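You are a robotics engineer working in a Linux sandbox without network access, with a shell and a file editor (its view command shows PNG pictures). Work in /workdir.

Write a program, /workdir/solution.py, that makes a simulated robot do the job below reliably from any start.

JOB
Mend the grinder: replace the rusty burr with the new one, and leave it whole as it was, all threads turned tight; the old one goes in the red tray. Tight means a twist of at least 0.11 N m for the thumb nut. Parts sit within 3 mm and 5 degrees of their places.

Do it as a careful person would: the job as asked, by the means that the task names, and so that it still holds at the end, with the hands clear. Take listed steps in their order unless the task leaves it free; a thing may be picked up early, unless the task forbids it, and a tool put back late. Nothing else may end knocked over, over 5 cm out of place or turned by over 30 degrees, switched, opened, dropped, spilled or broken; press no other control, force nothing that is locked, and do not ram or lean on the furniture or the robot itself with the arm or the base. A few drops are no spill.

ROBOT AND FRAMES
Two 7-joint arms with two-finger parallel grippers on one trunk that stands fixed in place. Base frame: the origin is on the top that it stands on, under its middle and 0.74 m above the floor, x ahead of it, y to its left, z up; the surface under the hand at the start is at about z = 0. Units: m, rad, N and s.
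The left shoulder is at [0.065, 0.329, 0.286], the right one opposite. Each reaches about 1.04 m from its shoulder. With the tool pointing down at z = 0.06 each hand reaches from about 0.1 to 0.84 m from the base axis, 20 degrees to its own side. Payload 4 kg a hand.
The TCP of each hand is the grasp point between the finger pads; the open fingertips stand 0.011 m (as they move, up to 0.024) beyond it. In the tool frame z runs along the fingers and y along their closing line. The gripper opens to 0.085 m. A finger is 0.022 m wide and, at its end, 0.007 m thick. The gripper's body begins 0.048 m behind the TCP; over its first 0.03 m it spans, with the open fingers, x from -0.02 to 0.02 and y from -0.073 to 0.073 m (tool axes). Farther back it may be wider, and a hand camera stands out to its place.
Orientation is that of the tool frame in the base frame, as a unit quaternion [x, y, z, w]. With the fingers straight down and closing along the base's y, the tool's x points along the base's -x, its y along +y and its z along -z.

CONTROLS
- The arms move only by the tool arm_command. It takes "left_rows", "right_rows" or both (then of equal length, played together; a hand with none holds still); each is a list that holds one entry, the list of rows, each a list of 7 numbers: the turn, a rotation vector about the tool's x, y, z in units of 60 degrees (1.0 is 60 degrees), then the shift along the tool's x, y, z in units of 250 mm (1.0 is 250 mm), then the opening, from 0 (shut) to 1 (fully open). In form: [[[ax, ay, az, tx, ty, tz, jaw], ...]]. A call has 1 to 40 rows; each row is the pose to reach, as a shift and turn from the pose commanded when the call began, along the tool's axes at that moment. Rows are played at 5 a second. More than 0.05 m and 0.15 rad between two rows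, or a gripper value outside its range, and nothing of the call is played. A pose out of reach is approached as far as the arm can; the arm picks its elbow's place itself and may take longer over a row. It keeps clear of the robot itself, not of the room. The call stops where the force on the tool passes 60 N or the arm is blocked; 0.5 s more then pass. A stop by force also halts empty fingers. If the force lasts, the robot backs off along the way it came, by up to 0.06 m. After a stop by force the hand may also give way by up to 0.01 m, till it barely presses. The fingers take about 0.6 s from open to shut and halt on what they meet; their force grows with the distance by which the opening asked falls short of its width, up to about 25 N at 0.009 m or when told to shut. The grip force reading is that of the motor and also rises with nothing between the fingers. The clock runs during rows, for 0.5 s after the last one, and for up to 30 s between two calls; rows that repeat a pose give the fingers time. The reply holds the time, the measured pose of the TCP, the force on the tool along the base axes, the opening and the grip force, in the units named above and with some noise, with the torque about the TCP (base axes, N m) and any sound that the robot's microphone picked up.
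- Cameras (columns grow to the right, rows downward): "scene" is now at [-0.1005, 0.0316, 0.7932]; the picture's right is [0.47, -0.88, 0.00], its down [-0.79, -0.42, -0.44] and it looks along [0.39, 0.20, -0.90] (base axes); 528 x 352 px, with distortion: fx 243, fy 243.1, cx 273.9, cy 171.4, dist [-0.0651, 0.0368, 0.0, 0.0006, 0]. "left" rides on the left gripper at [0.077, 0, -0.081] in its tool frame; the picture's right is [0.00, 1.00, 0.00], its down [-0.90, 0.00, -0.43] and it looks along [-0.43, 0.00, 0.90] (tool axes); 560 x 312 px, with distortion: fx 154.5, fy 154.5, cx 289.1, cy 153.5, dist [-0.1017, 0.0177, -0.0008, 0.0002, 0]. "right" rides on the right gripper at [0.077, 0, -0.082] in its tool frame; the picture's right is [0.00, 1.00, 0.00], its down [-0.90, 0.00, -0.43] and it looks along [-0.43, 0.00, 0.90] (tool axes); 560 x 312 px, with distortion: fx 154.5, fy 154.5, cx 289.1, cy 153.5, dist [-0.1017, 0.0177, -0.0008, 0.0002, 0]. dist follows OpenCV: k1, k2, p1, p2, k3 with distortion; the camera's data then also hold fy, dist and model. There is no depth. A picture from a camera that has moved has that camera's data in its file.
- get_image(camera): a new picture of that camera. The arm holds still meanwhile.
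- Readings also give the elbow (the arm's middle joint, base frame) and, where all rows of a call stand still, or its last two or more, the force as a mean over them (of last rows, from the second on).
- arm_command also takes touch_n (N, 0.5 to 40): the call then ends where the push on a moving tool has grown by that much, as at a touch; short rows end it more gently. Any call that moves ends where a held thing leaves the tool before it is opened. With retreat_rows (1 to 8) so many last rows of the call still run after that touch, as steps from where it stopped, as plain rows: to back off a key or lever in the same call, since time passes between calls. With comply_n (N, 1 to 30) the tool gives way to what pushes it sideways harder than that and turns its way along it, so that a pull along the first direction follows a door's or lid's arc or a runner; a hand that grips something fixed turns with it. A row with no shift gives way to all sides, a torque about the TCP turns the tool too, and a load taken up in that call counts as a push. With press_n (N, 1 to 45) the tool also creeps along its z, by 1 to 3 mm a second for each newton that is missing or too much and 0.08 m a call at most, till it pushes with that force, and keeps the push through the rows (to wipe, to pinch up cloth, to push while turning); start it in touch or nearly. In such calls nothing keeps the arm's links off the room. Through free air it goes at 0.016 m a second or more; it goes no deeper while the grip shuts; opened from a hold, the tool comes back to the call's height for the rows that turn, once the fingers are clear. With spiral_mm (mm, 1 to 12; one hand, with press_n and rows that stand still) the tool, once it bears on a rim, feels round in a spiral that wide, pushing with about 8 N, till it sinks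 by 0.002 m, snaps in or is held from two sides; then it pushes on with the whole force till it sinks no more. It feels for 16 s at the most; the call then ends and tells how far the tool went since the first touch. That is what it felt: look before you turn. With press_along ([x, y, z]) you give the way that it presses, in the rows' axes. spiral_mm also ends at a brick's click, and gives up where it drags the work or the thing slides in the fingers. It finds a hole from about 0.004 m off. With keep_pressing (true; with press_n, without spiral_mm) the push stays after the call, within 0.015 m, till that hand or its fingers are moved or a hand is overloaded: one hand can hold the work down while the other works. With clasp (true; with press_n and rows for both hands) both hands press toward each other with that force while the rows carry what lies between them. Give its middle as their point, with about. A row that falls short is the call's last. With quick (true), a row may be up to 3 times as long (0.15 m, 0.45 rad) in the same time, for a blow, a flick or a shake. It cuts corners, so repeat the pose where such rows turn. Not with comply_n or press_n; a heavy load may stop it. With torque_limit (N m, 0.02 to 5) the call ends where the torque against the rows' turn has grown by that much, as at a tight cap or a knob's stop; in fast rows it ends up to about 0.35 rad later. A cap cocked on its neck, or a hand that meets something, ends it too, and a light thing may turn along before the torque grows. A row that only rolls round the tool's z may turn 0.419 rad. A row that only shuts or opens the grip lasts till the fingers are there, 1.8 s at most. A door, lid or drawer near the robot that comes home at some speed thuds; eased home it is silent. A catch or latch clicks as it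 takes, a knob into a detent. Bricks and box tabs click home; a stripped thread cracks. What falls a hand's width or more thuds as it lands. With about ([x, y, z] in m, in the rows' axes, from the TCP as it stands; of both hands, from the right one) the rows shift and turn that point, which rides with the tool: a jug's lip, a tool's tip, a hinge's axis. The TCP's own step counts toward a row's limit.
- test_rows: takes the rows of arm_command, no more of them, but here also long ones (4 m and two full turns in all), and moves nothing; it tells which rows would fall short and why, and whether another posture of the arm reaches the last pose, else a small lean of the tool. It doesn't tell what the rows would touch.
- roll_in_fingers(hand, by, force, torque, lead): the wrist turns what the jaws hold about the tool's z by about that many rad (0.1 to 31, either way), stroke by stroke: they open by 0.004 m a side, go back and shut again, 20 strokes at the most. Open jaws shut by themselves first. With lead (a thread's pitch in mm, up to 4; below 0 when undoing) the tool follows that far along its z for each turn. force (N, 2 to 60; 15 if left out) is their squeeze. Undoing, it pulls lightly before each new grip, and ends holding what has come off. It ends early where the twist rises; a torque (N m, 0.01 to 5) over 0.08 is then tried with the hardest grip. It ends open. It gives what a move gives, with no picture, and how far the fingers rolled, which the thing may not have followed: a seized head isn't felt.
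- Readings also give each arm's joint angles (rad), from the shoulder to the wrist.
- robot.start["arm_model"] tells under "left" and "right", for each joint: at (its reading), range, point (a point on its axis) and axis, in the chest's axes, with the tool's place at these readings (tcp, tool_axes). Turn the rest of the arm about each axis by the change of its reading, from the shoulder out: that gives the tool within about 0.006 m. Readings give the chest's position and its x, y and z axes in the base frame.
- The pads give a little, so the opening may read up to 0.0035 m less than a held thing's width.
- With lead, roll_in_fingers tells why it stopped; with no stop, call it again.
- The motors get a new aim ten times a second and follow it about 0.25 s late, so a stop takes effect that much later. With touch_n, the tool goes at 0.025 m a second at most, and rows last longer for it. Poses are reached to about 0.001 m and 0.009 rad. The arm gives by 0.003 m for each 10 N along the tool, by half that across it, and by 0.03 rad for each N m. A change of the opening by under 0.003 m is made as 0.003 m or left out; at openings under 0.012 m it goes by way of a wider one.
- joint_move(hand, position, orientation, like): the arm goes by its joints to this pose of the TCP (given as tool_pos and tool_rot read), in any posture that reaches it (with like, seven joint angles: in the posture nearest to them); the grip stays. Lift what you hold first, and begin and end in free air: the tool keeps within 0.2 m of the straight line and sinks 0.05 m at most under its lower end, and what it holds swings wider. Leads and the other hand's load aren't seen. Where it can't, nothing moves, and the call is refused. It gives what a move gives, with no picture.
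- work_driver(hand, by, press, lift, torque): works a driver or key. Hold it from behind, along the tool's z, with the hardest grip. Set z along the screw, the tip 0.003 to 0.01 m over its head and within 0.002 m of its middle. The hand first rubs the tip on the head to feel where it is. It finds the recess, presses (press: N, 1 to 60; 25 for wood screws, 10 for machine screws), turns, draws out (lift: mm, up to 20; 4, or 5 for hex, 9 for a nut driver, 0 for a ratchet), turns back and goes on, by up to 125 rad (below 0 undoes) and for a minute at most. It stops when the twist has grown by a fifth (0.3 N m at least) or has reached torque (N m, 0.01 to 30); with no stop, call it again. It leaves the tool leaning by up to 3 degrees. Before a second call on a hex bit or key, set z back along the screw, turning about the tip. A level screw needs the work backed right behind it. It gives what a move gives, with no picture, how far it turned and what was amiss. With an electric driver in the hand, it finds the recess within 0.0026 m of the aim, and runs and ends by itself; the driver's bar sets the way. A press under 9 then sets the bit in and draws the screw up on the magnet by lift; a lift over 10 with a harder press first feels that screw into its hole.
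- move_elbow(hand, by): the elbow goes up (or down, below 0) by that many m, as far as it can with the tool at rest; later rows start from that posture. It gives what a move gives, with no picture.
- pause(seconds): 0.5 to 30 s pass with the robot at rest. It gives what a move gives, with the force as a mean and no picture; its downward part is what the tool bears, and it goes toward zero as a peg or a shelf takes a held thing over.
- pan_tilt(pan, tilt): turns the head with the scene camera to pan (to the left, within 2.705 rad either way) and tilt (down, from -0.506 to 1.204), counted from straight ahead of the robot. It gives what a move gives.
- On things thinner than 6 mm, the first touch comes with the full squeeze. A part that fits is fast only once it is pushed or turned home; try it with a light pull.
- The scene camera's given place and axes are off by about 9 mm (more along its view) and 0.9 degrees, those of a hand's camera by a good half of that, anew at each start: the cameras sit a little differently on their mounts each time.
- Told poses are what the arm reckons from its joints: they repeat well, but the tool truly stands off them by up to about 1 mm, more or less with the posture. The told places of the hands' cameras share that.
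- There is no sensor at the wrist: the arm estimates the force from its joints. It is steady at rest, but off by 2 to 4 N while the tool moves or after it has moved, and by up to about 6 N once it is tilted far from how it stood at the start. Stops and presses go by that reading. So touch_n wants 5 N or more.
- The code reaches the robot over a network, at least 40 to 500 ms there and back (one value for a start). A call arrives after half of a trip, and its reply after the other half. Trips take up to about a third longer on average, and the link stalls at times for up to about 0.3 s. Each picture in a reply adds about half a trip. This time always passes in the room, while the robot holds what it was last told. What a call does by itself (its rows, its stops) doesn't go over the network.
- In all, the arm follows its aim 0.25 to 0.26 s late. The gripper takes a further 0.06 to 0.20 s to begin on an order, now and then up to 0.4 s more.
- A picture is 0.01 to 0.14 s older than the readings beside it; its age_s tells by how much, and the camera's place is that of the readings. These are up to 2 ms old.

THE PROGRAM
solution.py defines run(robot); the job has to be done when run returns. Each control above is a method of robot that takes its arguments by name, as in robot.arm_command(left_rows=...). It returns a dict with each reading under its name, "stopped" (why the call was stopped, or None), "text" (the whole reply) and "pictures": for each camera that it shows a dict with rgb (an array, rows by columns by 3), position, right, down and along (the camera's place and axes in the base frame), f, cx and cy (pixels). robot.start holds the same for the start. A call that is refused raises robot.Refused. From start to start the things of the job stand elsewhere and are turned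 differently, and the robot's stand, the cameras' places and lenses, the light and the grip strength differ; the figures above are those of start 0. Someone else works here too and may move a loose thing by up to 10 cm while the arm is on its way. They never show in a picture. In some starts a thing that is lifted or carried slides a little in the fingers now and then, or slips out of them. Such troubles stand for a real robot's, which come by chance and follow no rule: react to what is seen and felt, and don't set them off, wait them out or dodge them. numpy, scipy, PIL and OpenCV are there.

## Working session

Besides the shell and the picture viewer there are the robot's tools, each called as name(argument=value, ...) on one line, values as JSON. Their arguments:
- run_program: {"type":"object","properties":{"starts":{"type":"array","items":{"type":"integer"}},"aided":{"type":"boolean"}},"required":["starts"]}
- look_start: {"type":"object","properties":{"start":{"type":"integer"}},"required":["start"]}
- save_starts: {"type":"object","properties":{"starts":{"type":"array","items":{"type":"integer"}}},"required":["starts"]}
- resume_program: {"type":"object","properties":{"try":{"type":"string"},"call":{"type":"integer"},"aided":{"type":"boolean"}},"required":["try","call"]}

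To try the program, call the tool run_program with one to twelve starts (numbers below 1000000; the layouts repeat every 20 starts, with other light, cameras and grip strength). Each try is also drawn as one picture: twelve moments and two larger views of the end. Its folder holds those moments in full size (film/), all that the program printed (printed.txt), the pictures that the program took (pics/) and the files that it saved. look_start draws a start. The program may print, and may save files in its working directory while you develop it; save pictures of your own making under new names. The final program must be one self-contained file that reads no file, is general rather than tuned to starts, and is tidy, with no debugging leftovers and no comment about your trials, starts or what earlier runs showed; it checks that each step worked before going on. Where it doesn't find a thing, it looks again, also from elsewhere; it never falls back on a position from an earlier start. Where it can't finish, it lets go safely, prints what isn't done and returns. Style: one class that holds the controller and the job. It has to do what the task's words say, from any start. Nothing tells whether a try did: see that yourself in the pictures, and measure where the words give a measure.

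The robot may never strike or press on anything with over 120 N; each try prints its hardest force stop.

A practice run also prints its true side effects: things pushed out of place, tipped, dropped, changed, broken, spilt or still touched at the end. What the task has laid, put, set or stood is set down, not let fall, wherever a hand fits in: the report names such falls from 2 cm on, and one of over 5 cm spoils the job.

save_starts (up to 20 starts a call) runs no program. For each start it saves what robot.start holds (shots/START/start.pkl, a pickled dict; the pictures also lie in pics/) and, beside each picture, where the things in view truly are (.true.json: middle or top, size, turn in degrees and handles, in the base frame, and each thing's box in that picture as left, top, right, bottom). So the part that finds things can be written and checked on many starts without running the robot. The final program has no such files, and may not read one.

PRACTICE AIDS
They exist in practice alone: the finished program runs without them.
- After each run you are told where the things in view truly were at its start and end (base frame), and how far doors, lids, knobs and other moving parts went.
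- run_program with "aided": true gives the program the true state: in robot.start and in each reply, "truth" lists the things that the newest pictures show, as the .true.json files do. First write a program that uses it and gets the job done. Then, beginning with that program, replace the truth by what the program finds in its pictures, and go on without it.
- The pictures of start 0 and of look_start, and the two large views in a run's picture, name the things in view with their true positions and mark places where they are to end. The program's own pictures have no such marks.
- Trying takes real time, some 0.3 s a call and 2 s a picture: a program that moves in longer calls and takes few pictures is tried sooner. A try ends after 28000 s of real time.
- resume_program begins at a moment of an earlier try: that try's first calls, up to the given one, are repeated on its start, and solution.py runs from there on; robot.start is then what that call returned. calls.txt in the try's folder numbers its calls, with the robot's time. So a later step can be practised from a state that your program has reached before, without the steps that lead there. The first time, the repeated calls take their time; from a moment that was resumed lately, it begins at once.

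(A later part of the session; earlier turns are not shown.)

```bash
cd /workdir; cat > lg.sh <<'E'
#!/bin/bash
# lg.sh run t0 t1 [grep -v pattern]
awk -v a=$2 -v b=$3 '$1+0>=a && $1+0<=b' runs/$1/log.txt | grep -v -E "${4:-< (search|measure|clearance|stroke_range)}" | sed -E 's/ +/ /g; s/\[ /[/g; s/ \]/]/g' | cut -c1-${W:-210}
E
chmod +x lg.sh; grep -n "recover" runs/022_start8/log.txt runs/022_start12/log.txt; ./lg.sh 022_start8 195 345 | sed -E 's/ q \[[^]]*\]//; s/joints \[[^]]*\]//'
```

```text
runs/022_start8/log.txt:191: 256.6 > recover (thumb nut) 
runs/022_start8/log.txt:252: 330.8 > recover (thumb nut) 
runs/022_start12/log.txt:164: 172.9 > recover (thumb nut) 
runs/022_start12/log.txt:220: 240.0 > recover (thumb nut) 
 195.8 @ [0.3734 -0.0855 0.1794 0.2091 0.] ok F [0.5 -4.9 -0.7] gap 0.0264 
 200.5 @ [0.3773 -0.083 0.1795 4.2091 0.] ok F [6. -1.7 0.1] gap 0.0264 
 201.5 @ [0.3771 -0.0827 0.1806 4.2091 0.] ok F [5.9 -2. -1.4] gap 0.0264 
 202.8 @ [0.377 -0.0826 0.18 4.2091 0.] ok F [5.8 -1.7 1.2] gap 0.0264 
 202.8 < nut_is_free False
 204.7 @ [0.3771 -0.0827 0.1796 4.2091 0.] ok F [-0.5 -0.9 0.4] gap 0.0384 
 209.3 @ [0.369 -0.0856 0.1809 0.2091 0.] ok F [0. -0.9 0.4] gap 0.0384 
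 211.0 @ [0.3693 -0.0862 0.1813 0.2091 0.] ok F [0.6 -3.3 0.6] gap 0.0269 
 215.8 @ [0.3743 -0.0824 0.1835 4.2091 0.] ok F [5.8 1.1 2.4] gap 0.0269 
 216.9 @ [0.3738 -0.0826 0.1837 4.2091 0.] ok F [5.1 0.3 -0.3] gap 0.0269 
 217.9 @ [0.3741 -0.0824 0.1835 4.2091 0.] ok F [5.3 1.4 2.3] gap 0.0269 
 217.9 < nut_is_free False
 219.8 @ [0.3743 -0.0825 0.183 4.2091 0.] ok F [0. -0.3 0.1] gap 0.0379 
 224.5 @ [0.3691 -0.0881 0.1808 0.2091 0.] ok F [-0.4 0.7 1.] gap 0.0379 
 226.0 @ [0.3687 -0.0863 0.1812 0.2091 0.] ok F [-1.8 3.5 2.3] gap 0.0264 
 230.7 @ [0.3721 -0.0843 0.1844 4.2091 0.] ok F [4. 5.6 6.2] gap 0.0259 
 231.7 @ [0.3721 -0.0844 0.1844 4.2091 0.] ok F [4.3 4.4 2.6] gap 0.0259 
 232.8 @ [0.3723 -0.0842 0.1842 4.2091 0.] ok F [3.9 5.6 5.8] gap 0.0259 
 232.8 < nut_is_free False
 235.4 @ [0.3752 -0.0819 0.1836 4.2091 0.] ok F [-0.7 -0.2 0.4] gap 0.0384 
 240.1 @ [0.368 -0.0915 0.1806 0.2063 0.0006] NO F [0.6 0.9 0.9] gap 0.0384 goal [0.3739 -0.0853 0.1829 0.2091 0.] left joints allow a turn about the tool's z of: [1.745,
 241.4 @ [0.3676 -0.0881 0.1798 0.2063 0.0006] ok F [-1. 5.5 0.2] gap 0.0259 
 246.1 @ [0.3693 -0.0874 0.1844 4.2091 0.] ok F [0.4 6.8 6.1] gap 0.0259 
 247.2 @ [0.3684 -0.0874 0.1845 4.2091 0.] ok F [0.3 6.1 2.4] gap 0.0259 
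 248.2 @ [0.3696 -0.0875 0.1844 4.2091 0.] ok F [-0.2 7. 5.9] gap 0.0259 
 248.2 < nut_is_free False
 250.5 @ [0.3699 -0.084 0.1832 4.2091 0.] ok F [-0.8 -0.7 -1.1] gap 0.0379 
 255.2 @ [0.3722 -0.0922 0.1815 0.2091 0.] ok F [-1.9 -0.9 0.7] gap 0.0379 
 256.6 @ [0.3716 -0.0927 0.1814 0.2091 0.] ok F [-1.1 0. -0.5] gap 0.0000 
 256.6 > recover (thumb nut) 
 258.1 @ [0.3716 -0.0926 0.1815 0.2091 0.] ok F [-1. -0.1 0.8] gap 0.0379 
 259.2 @ [0.3715 -0.0929 0.2175 0.2091 0.] ok F [-1.5 -0.7 0.8] gap 0.0379 
 259.2 > locate_mill (thumb nut) 
 261.1 @ [0.4276 -0.0291 0.2163 0.8091 0.] ok F [-2.2 -1. 0.4] gap 0.0379 
 261.1 look 8 left here [0.4276 -0.0291 0.2163 0.8091 0.] 
 261.1 MILL [0.3709 -0.0834 3.8857] err mm [-0.1 1.6] deg -0.4
 261.1 < shows_on_mill False
 261.1 > grasp (thumb nut) 
 261.1 > hunt (thumb nut) 
 261.1 > look_down ([0.3716 -0.0927], 0.2600) 
 264.3 @ [0.3947 -0.0321 0.2607 1.1973 0.] ok F [-0.3 -0.7 0.3] gap 0.0379 
 264.3 look 9 left here [0.3947 -0.0321 0.2607 1.1973 0.] 
 264.3 IDENT thumb nut near [0.372 -0.093] 0.76 [0.512 0.022 5.131] z0.000 t90 ; 0.73 [0.503 0.018 0.] z0.000 t0 ; 0.21 [0.306 -0.019 0.733] z0.000 t90 TRUE ([0.501, 0.017, 0.014], 90, -70.0, [-0.005, 0.033])
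 264.3 > look_down ([0.4987 0.0162 0.0133], 0.1100) 
 270.2 @ [0.4401 0.0426 0.1099 2.711 0.] ok F [-0.8 -0.1 1.9] gap 0.0379 
 270.2 look 10 left here [0.4401 0.0426 0.1099 2.711 0.] 
 270.2 IDENT thumb nut near [0.5 0.017 0.013] 0.81 [0.51 0.021 5.079] z0.000 t90 ; 0.65 [0.501 0.018 0.] z0.000 t0 TRUE ([0.501, 0.017, 0.014], 90, -70.0, [-0.005, 0.033])
 270.2 HUNT thumb nut [0.51 0.021 5.079] 0.0 tilt 90 true ([0.501, 0.017, 0.014], 90)
 270.2 > set_right (thumb nut) 
 275.5 @ [0.4802 0.0102 0.2202 3.5081 0.384] ok F [0.1 -0.6 0.9] gap 0.0439 
 275.5 > seize (thumb nut, [0.4805 0.0099 0.064 3.5081 0.384], [0.4945 0.0152 0.0269 3.5081 0.384]) 
 282.6 @ [0.4809 0.0097 0.0635 3.5081 0.384] ok F [1.4 -1.3 2.5] gap 0.0439 
 282.6 < lower -0.0005
 285.1 @ [0.4942 0.0151 0.0273 3.5081 0.384] ok F [0.4 -1.2 1.3] gap 0.0439 
 285.1 < lower 0.0004
 287.1 @ [0.4943 0.0152 0.0271 3.5081 0.384] ok F [0.5 -1. 1.2] gap 0.0269 
 287.1 < seize True
 290.1 @ [0.4804 0.0104 0.2203 3.5081 0.384] ok F [0.3 -0.1 -1.] gap 0.0269 
 290.1 < free_spot ([0.38 0.11 1.3259], 1.3259)
 296.8 @ [0.3819 0.1173 0.1014 1.3259 0.384] ok F [-0.8 0.2 0.3] gap 0.0264 
 296.8 > set_down (thumb nut, [0.38 0.11 1.3259], 0.0000, 1.3259) 
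 298.0 @ [0.3821 0.1182 0.0666 1.3259 0.384] ok F [-1.8 -0.5 0.1] gap 0.0264 
 300.9 @ [0.3811 0.1172 0.0263 1.3251 0.3843] NO F [-0.2 -0.5 0.5] gap 0.0259 goal [0.3819 0.1176 0.0189 1.3259 0.384] stopped in row 2 (left hand): the force on the tool
 302.3 @ [0.382 0.117 0.0261 1.3256 0.384] NO F [-0.3 -0.7 0.2] gap 0.0259 goal [0.3819 0.1176 0.0189 1.3259 0.384] stopped in row 1 (left hand): the force on the tool cha
 302.3 < lower 0.0072
 302.3 < land 0.0032
 303.7 @ [0.382 0.1169 0.026 1.3256 0.384] ok F [-0.2 -1. -0.1] gap 0.0439 
 305.0 @ [0.3816 0.1174 0.1027 1.3256 0.384] ok F [-1.6 -0.9 -0.6] gap 0.0439 
 305.0 > hunt (thumb nut) 
 305.0 > look_down ([0.38 0.11], 0.2600) 
 307.7 @ [0.3575 0.1712 0.2596 1.9259 0.] ok F [-1.1 -0.5 -1.] gap 0.0439 
 307.7 look 11 left here [0.3575 0.1712 0.2596 1.9259 0.] 
 307.7 IDENT thumb nut near [0.38 0.11] 0.70 [0.385 0.1 2.932] z0.000 t90 ; 0.66 [0.385 0.11 0.] z0.000 t0 ; 0.33 [0.328 -0.042 3.77] z0.000 t90 TRUE ([0.385, 0.109, 0.014], 90, 165.0, [-0.004, 0.032])
 307.7 > look_down ([0.3882 0.1148 0.0133], 0.1100) 
 311.6 @ [0.3521 0.1688 0.1095 2.1479 0.] ok F [-0.3 -0.1 1.8] gap 0.0439 
 311.6 look 12 left here [0.3521 0.1688 0.1095 2.1479 0.] 
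 311.6 IDENT thumb nut near [0.388 0.113 0.013] 0.74 [0.383 0.1 2.88] z0.000 t90 ; 0.63 [0.386 0.11 0.] z0.000 t0 TRUE ([0.385, 0.109, 0.014], 90, 165.0, [-0.004, 0.032])
 311.6 HUNT thumb nut [0.383 0.1 2.88] 0.0 tilt 90 true ([0.385, 0.109, 0.014], 90)
 311.6 > set_right (thumb nut) 
 318.1 @ [0.3918 0.1307 0.2202 4.4506 -0.384] ok F [-1.6 0.1 0.1] gap 0.0439 
 318.1 > seize (thumb nut, [0.3912 0.1311 0.064 4.4506 -0.384], [0.3873 0.1166 0.0269 4.4506 -0.384]) 
 325.2 @ [0.3909 0.1312 0.0638 4.4506 -0.384] ok F [-1.6 -0.8 0.9] gap 0.0439 
 325.2 < lower -0.0002
 327.7 @ [0.3876 0.1172 0.0266 4.4506 -0.384] ok F [-0.8 0.1 2.2] gap 0.0439 
 327.7 < lower -0.0003
 329.1 @ [0.3877 0.1171 0.0268 4.4506 -0.384] ok F [-0.7 0.1 2.2] gap 0.0269 
 329.1 < seize True
 330.8 @ [0.3916 0.1311 0.0983 4.4499 -0.3801] NO F [-1. 0.9 -1.] gap 0.0000 goal [0.3912 0.1311 0.22 4.4506 -0.384] stopped in row 4 (left hand): the held thing left the t
 330.8 > recover (thumb nut) 
 332.2 @ [0.3913 0.131 0.0982 4.4499 -0.3801] ok F [-0.5 0.9 -0.8] gap 0.0379 
 333.7 @ [0.3913 0.1305 0.2178 4.4499 -0.3801] ok F [-0.1 -0.2 -1.1] gap 0.0379 
 333.7 > grasp (thumb nut) 
 333.7 > hunt (thumb nut) 
 333.7 > look_down ([0.3916 0.1311], 0.2600) 
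 336.2 @ [0.333 0.1036 0.2597 3.5877 0.] ok F [0.3 0.3 0.] gap 0.0379 
 336.2 look 13 left here [0.333 0.1036 0.2597 3.5877 0.] 
 336.2 IDENT thumb nut near [0.392 0.131] 0.88 [0.399 0.162 0.] z0.000 t180 ; 0.74 [0.404 0.17 5.76] z0.000 t90 ; 0.30 [0.312 -0.031 1.1] z0.000 t90 TRUE ([0.399, 0.161, 0.01], 180, 113.0, [0.0, 0.019])
 336.2 > look_down ([0.3993 0.1617 0.004], 0.1100) 
 341.1 @ [0.3346 0.1538 0.1098 3.2671 0.] ok F [0.1 0.6 1.8] gap 0.0379 
 341.1 look 14 left here [0.3346 0.1538 0.1098 3.2671 0.] 
 341.1 IDENT thumb nut near [0.399 0.162 0.014] 0.91 [0.399 0.163 0.] z0.000 t180 ; 0.66 [0.41 0.158 4.294] z0.000 t90 TRUE ([0.399, 0.161, 0.01], 180, 113.0, [0.0, 0.019])
 341.1 HUNT thumb nut [0.399 0.163 0.] 0.0 tilt 180 true ([0.399, 0.161, 0.01], 180)
 341.1 > set_right (thumb nut) 
```

```bash
cd /workdir; ./lg.sh 022_start8 55 257 | sed -E 's/ gap 0.0/ g/' | cut -c1-150 | awk 'NR<30 || NR%1==0' | head -90
```

```text
 56.7 @ [0.3738 -0.0852 0.19 2.4087 0.] ok F [0. -0.4 1.5] g379 q [1.04 0.6 0.21 1.42 -0.13 1.14 -0.08] 
 56.7 < lower 0.0000
 58.1 @ [0.3741 -0.0849 0.1749 2.4087 0.] ok F [-0.1 -0.5 2.2] g379 q [1.04 0.61 0.2 1.44 -0.13 1.1 -0.08] 
 58.1 < lower -0.0001
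 59.4 @ [0.3733 -0.086 0.1752 2.4087 0.] ok F [-1.6 -2. 2.1] g264 q [1.04 0.61 0.2 1.44 -0.13 1.1 -0.08] 
 59.4 < seize True
 59.4 < take_upright True
 59.4 > unscrew () 
 62.1 @ [0.3734 -0.0865 0.1755 4.2091 0.] ok F [-2.5 -2.9 1.6] g259 q [1.3 0.67 0.66 1.46 -0.43 1.16 -1.65] 
 63.5 @ [0.3741 -0.0851 0.1755 4.2091 0.] ok F [-0.7 -0.1 1.4] g384 q [1.3 0.67 0.66 1.46 -0.43 1.16 -1.64] 
 68.4 @ [0.3745 -0.0855 0.1746 0.2091 0.] ok F [-1.1 -0.6 0.5] g384 q [0.65 0.66 -0.46 1.43 0.31 1.12 1.77] 
 69.7 @ [0.3745 -0.0858 0.175 0.2091 0.] ok F [-0.9 -1.3 0.7] g269 q [0.65 0.66 -0.46 1.43 0.31 1.12 1.76] 
 74.4 @ [0.3731 -0.0868 0.1758 4.2091 0.] ok F [-1.9 -1.4 0.8] g269 q [1.27 0.66 0.6 1.46 -0.4 1.14 -1.67] 
 75.7 @ [0.3742 -0.0855 0.1758 4.2091 0.] ok F [-0.1 -0.4 0.1] g379 q [1.27 0.66 0.6 1.46 -0.39 1.14 -1.67] 
 80.4 @ [0.3741 -0.0853 0.1753 0.2091 0.] ok F [-0.3 0.3 -0.6] g377 q [0.66 0.66 -0.46 1.43 0.31 1.12 1.77] 
 81.7 @ [0.3742 -0.086 0.1757 0.2091 0.] ok F [0. -1.1 -0.4] g269 q [0.66 0.66 -0.46 1.43 0.31 1.12 1.77] 
 86.3 @ [0.3732 -0.0868 0.1768 4.2091 0.] ok F [-1.9 -2.7 1.] g269 q [1.27 0.66 0.6 1.45 -0.39 1.15 -1.68] 
 87.6 @ [0.3739 -0.0855 0.1767 4.2091 0.] ok F [-1. -0.8 1.1] g379 q [1.27 0.66 0.6 1.46 -0.39 1.15 -1.67] 
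 92.3 @ [0.3737 -0.0856 0.1764 0.2091 0.] ok F [-1. -0.3 0.7] g379 q [0.65 0.66 -0.47 1.43 0.32 1.12 1.76] 
 93.8 @ [0.3737 -0.086 0.1765 0.2091 0.] ok F [-0.4 -2.6 0.3] g259 q [0.65 0.66 -0.46 1.43 0.31 1.12 1.76] 
 98.4 @ [0.3733 -0.0864 0.1775 4.2091 0.] ok F [-0.1 -2.8 0.] g259 q [1.26 0.65 0.58 1.46 -0.38 1.14 -1.69] 
 99.5 @ [0.3733 -0.0865 0.1775 4.2091 0.] ok F [0.8 -3.8 -3.3] g259 q [1.26 0.65 0.58 1.45 -0.38 1.14 -1.69] 
 100.5 @ [0.3733 -0.0865 0.1775 4.2091 0.] ok F [0.4 -3.3 -0.1] g259 q [1.26 0.65 0.58 1.45 -0.38 1.15 -1.69] 
 100.5 < nut_is_free False
 101.8 @ [0.3739 -0.0851 0.1775 4.2091 0.] ok F [0.1 -1.4 0.2] g384 q [1.26 0.65 0.58 1.45 -0.37 1.14 -1.68] 
 106.5 @ [0.374 -0.085 0.1768 0.2091 0.] ok F [-0.6 0.9 1.5] g384 q [0.65 0.66 -0.46 1.43 0.3 1.12 1.78] 
 107.9 @ [0.374 -0.0859 0.1767 0.2091 0.] ok F [-0.2 -1. 0.7] g269 q [0.66 0.66 -0.46 1.43 0.3 1.12 1.77] 
 112.6 @ [0.373 -0.087 0.1777 4.2091 0.] ok F [-3.1 -2.1 0.3] g269 q [1.26 0.65 0.58 1.45 -0.38 1.15 -1.7] 
 113.7 @ [0.373 -0.087 0.1778 4.2091 0.] ok F [-2.2 -3.1 -3.3] g269 q [1.26 0.65 0.58 1.45 -0.38 1.15 -1.7] 
 114.7 @ [0.3731 -0.087 0.1778 4.2091 0.] ok F [-2.8 -2.6 0.] g269 q [1.26 0.65 0.58 1.45 -0.38 1.15 -1.69] 
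 114.7 < nut_is_free False
 116.0 @ [0.3735 -0.0852 0.177 4.2091 0.] ok F [-1.5 -0.7 0.] g379 q [1.26 0.65 0.58 1.45 -0.37 1.15 -1.68] 
 120.7 @ [0.374 -0.0848 0.1775 0.2091 0.] ok F [-1. -0.7 1.] g379 q [0.66 0.66 -0.46 1.43 0.3 1.12 1.78] 
 122.1 @ [0.3743 -0.0858 0.1777 0.2091 0.] ok F [-0.1 -2.8 1.] g269 q [0.66 0.66 -0.45 1.43 0.3 1.12 1.77] 
 126.8 @ [0.3731 -0.0869 0.1785 4.2091 0.] ok F [-1.5 -1.8 0.1] g269 q [1.27 0.65 0.6 1.45 -0.39 1.15 -1.68] 
 127.9 @ [0.3731 -0.0869 0.1785 4.2091 0.] ok F [-0.8 -2.8 -3.4] g269 q [1.27 0.65 0.6 1.45 -0.39 1.15 -1.68] 
 128.9 @ [0.3732 -0.0869 0.1785 4.2091 0.] ok F [-1.5 -2. 0.1] g269 q [1.27 0.65 0.6 1.45 -0.39 1.15 -1.68] 
 128.9 < nut_is_free False
 130.2 @ [0.3738 -0.0856 0.1787 4.2091 0.] ok F [-0.2 0.3 0.3] g377 q [1.27 0.65 0.6 1.46 -0.38 1.14 -1.68] 
 134.9 @ [0.3743 -0.0854 0.1782 0.2091 0.] ok F [0.4 -1. -0.1] g377 q [0.65 0.66 -0.47 1.42 0.31 1.14 1.77] 
 136.4 @ [0.3743 -0.086 0.1787 0.2091 0.] ok F [1. -2.6 0.3] g264 q [0.65 0.66 -0.46 1.42 0.31 1.13 1.77] 
 141.1 @ [0.3731 -0.0869 0.1795 4.2091 0.] ok F [-2.8 -2.3 -0.4] g259 q [1.27 0.65 0.6 1.45 -0.39 1.16 -1.68] 
 142.1 @ [0.3731 -0.0868 0.1795 4.2091 0.] ok F [-1.1 -4.9 -4.5] g259 q [1.27 0.65 0.6 1.45 -0.39 1.16 -1.68] 
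 143.2 @ [0.3731 -0.0868 0.1795 4.2091 0.] ok F [-2. -4.4 -0.3] g259 q [1.27 0.65 0.6 1.45 -0.39 1.16 -1.68] 
 143.2 < nut_is_free False
 144.9 @ [0.3731 -0.0868 0.1795 4.2091 0.] ok F [0.3 -0.4 -0.2] g384 q [1.27 0.65 0.6 1.45 -0.39 1.16 -1.68] 
 149.6 @ [0.3751 -0.0835 0.1789 0.2091 0.] ok F [-0.3 -1.9 0.] g384 q [0.61 0.67 -0.52 1.43 0.35 1.13 1.74] 
 151.1 @ [0.3756 -0.0855 0.1789 0.2091 0.] ok F [1.1 -4.3 -0.3] g269 q [0.62 0.67 -0.52 1.43 0.35 1.13 1.74] 
 155.8 @ [0.3731 -0.0872 0.1799 4.2091 0.] ok F [-3.2 -6.6 1.] g269 q [1.22 0.64 0.51 1.45 -0.34 1.14 -1.72] 
 156.8 @ [0.3734 -0.0867 0.1804 4.2091 0.] ok F [-1.6 -6.5 -4.2] g269 q [1.22 0.64 0.51 1.45 -0.33 1.14 -1.72] 
 157.9 @ [0.3727 -0.0872 0.1798 4.2091 0.] ok F [-2.4 -7.4 0.] g269 q [1.22 0.64 0.51 1.45 -0.33 1.14 -1.72] 
 157.9 < nut_is_free False
 159.8 @ [0.3729 -0.087 0.1797 4.2091 0.] ok F [-1.1 -1.2 -0.1] g379 q [1.22 0.64 0.51 1.45 -0.33 1.14 -1.72] 
 164.6 @ [0.3764 -0.0812 0.1789 0.2091 0.] ok F [-0.3 -1.3 0.1] g379 q [0.6 0.67 -0.55 1.43 0.37 1.14 1.74] 
 166.0 @ [0.3763 -0.0845 0.1803 0.2091 0.] ok F [1. -5. -0.5] g269 q [0.6 0.67 -0.55 1.43 0.37 1.14 1.74] 
 170.7 @ [0.3754 -0.0871 0.1811 4.2091 0.] ok F [-1.2 -8.1 0.9] g259 q [1.21 0.63 0.5 1.45 -0.32 1.13 -1.73] 
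 171.7 @ [0.3754 -0.0857 0.1817 4.2091 0.] ok F [-0.7 -7.3 -2.4] g259 q [1.21 0.63 0.5 1.45 -0.32 1.13 -1.73] 
 172.8 @ [0.3753 -0.0867 0.1812 4.2091 0.] ok F [-1.2 -7.6 1.9] g259 q [1.21 0.63 0.5 1.45 -0.32 1.13 -1.73] 
 172.8 < nut_is_free False
 174.9 @ [0.3759 -0.088 0.1803 4.2091 0.] ok F [-0.9 -0.1 0.2] g384 q [1.21 0.64 0.49 1.44 -0.32 1.14 -1.74] 
 179.6 @ [0.3744 -0.0804 0.18 0.2091 0.] ok F [1.3 -3.4 -1.1] g389 q [0.6 0.67 -0.55 1.43 0.37 1.14 1.73] 
 181.1 @ [0.3739 -0.0835 0.1821 0.2091 0.] ok F [0.8 -7.2 0.5] g269 q [0.6 0.66 -0.56 1.44 0.37 1.13 1.73] 
 185.8 @ [0.3749 -0.0826 0.1829 4.2091 0.] ok F [1.7 -6.2 2.] g269 q [1.21 0.62 0.49 1.47 -0.31 1.12 -1.72] 
 186.8 @ [0.3743 -0.0814 0.1832 4.2091 0.] ok F [1.9 -5.5 -0.9] g264 q [1.21 0.62 0.49 1.47 -0.31 1.12 -1.73] 
 187.9 @ [0.375 -0.082 0.1832 4.2091 0.] ok F [2. -5.1 2.2] g264 q [1.2 0.62 0.48 1.46 -0.31 1.13 -1.72] 
 187.9 < nut_is_free False
 189.7 @ [0.3751 -0.0818 0.1833 4.2091 0.] ok F [-0.7 -0.4 0.8] g384 q [1.21 0.62 0.49 1.46 -0.31 1.13 -1.73] 
 194.4 @ [0.3727 -0.0825 0.1787 0.2091 0.] ok F [-0.3 -0.3 0.2] g384 q [0.59 0.67 -0.56 1.44 0.37 1.14 1.72] 
 195.8 @ [0.3734 -0.0855 0.1794 0.2091 0.] ok F [0.5 -4.9 -0.7] g264 q [0.6 0.68 -0.56 1.43 0.37 1.14 1.72] 
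 200.5 @ [0.3773 -0.083 0.1795 4.2091 0.] ok F [6. -1.7 0.1] g264 q [1.21 0.63 0.48 1.46 -0.3 1.12 -1.74] 
 201.5 @ [0.3771 -0.0827 0.1806 4.2091 0.] ok F [5.9 -2. -1.4] g264 q [1.21 0.63 0.48 1.46 -0.3 1.12 -1.74] 
 202.8 @ [0.377 -0.0826 0.18 4.2091 0.] ok F [5.8 -1.7 1.2] g264 q [1.21 0.63 0.48 1.46 -0.3 1.12 -1.74] 
 202.8 < nut_is_free False
 204.7 @ [0.3771 -0.0827 0.1796 4.2091 0.] ok F [-0.5 -0.9 0.4] g384 q [1.21 0.63 0.48 1.46 -0.3 1.12 -1.74] 
 209.3 @ [0.369 -0.0856 0.1809 0.2091 0.] ok F [0. -0.9 0.4] g384 q [0.6 0.67 -0.57 1.43 0.38 1.14 1.71] 
 211.0 @ [0.3693 -0.0862 0.1813 0.2091 0.] ok F [0.6 -3.3 0.6] g269 q [0.6 0.67 -0.57 1.43 0.38 1.14 1.71] 
 215.8 @ [0.3743 -0.0824 0.1835 4.2091 0.] ok F [5.8 1.1 2.4] g269 q [1.2 0.62 0.47 1.46 -0.29 1.13 -1.76] 
 216.9 @ [0.3738 -0.0826 0.1837 4.2091 0.] ok F [5.1 0.3 -0.3] g269 q [1.2 0.62 0.47 1.46 -0.29 1.13 -1.76] 
 217.9 @ [0.3741 -0.0824 0.1835 4.2091 0.] ok F [5.3 1.4 2.3] g269 q [1.2 0.62 0.47 1.46 -0.29 1.13 -1.76] 
 217.9 < nut_is_free False
 219.8 @ [0.3743 -0.0825 0.183 4.2091 0.] ok F [0. -0.3 0.1] g379 q [1.2 0.62 0.47 1.45 -0.29 1.13 -1.75] 
 224.5 @ [0.3691 -0.0881 0.1808 0.2091 0.] ok F [-0.4 0.7 1.] g379 q [0.6 0.68 -0.58 1.42 0.39 1.15 1.7] 
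 226.0 @ [0.3687 -0.0863 0.1812 0.2091 0.] ok F [-1.8 3.5 2.3] g264 q [0.61 0.68 -0.58 1.42 0.39 1.16 1.69] 
 230.7 @ [0.3721 -0.0843 0.1844 4.2091 0.] ok F [4. 5.6 6.2] g259 q [1.2 0.62 0.46 1.45 -0.28 1.14 -1.77] 
 231.7 @ [0.3721 -0.0844 0.1844 4.2091 0.] ok F [4.3 4.4 2.6] g259 q [1.2 0.62 0.46 1.44 -0.28 1.14 -1.77] 
 232.8 @ [0.3723 -0.0842 0.1842 4.2091 0.] ok F [3.9 5.6 5.8] g259 q [1.2 0.62 0.46 1.45 -0.28 1.13 -1.77] 
 232.8 < nut_is_free False
 235.4 @ [0.3752 -0.0819 0.1836 4.2091 0.] ok F [-0.7 -0.2 0.4] g384 q [1.2 0.62 0.46 1.45 -0.28 1.14 -1.78] 
 240.1 @ [0.368 -0.0915 0.1806 0.2063 0.0006] NO F [0.6 0.9 0.9] g384 q [0.59 0.69 -0.61 1.42 0.41 1.16 1.68] goal [0.3739 -0.0853 0.1829 0.2091 0.] l
 241.4 @ [0.3676 -0.0881 0.1798 0.2063 0.0006] ok F [-1. 5.5 0.2] g259 q [0.59 0.69 -0.61 1.42 0.41 1.16 1.68] 
```

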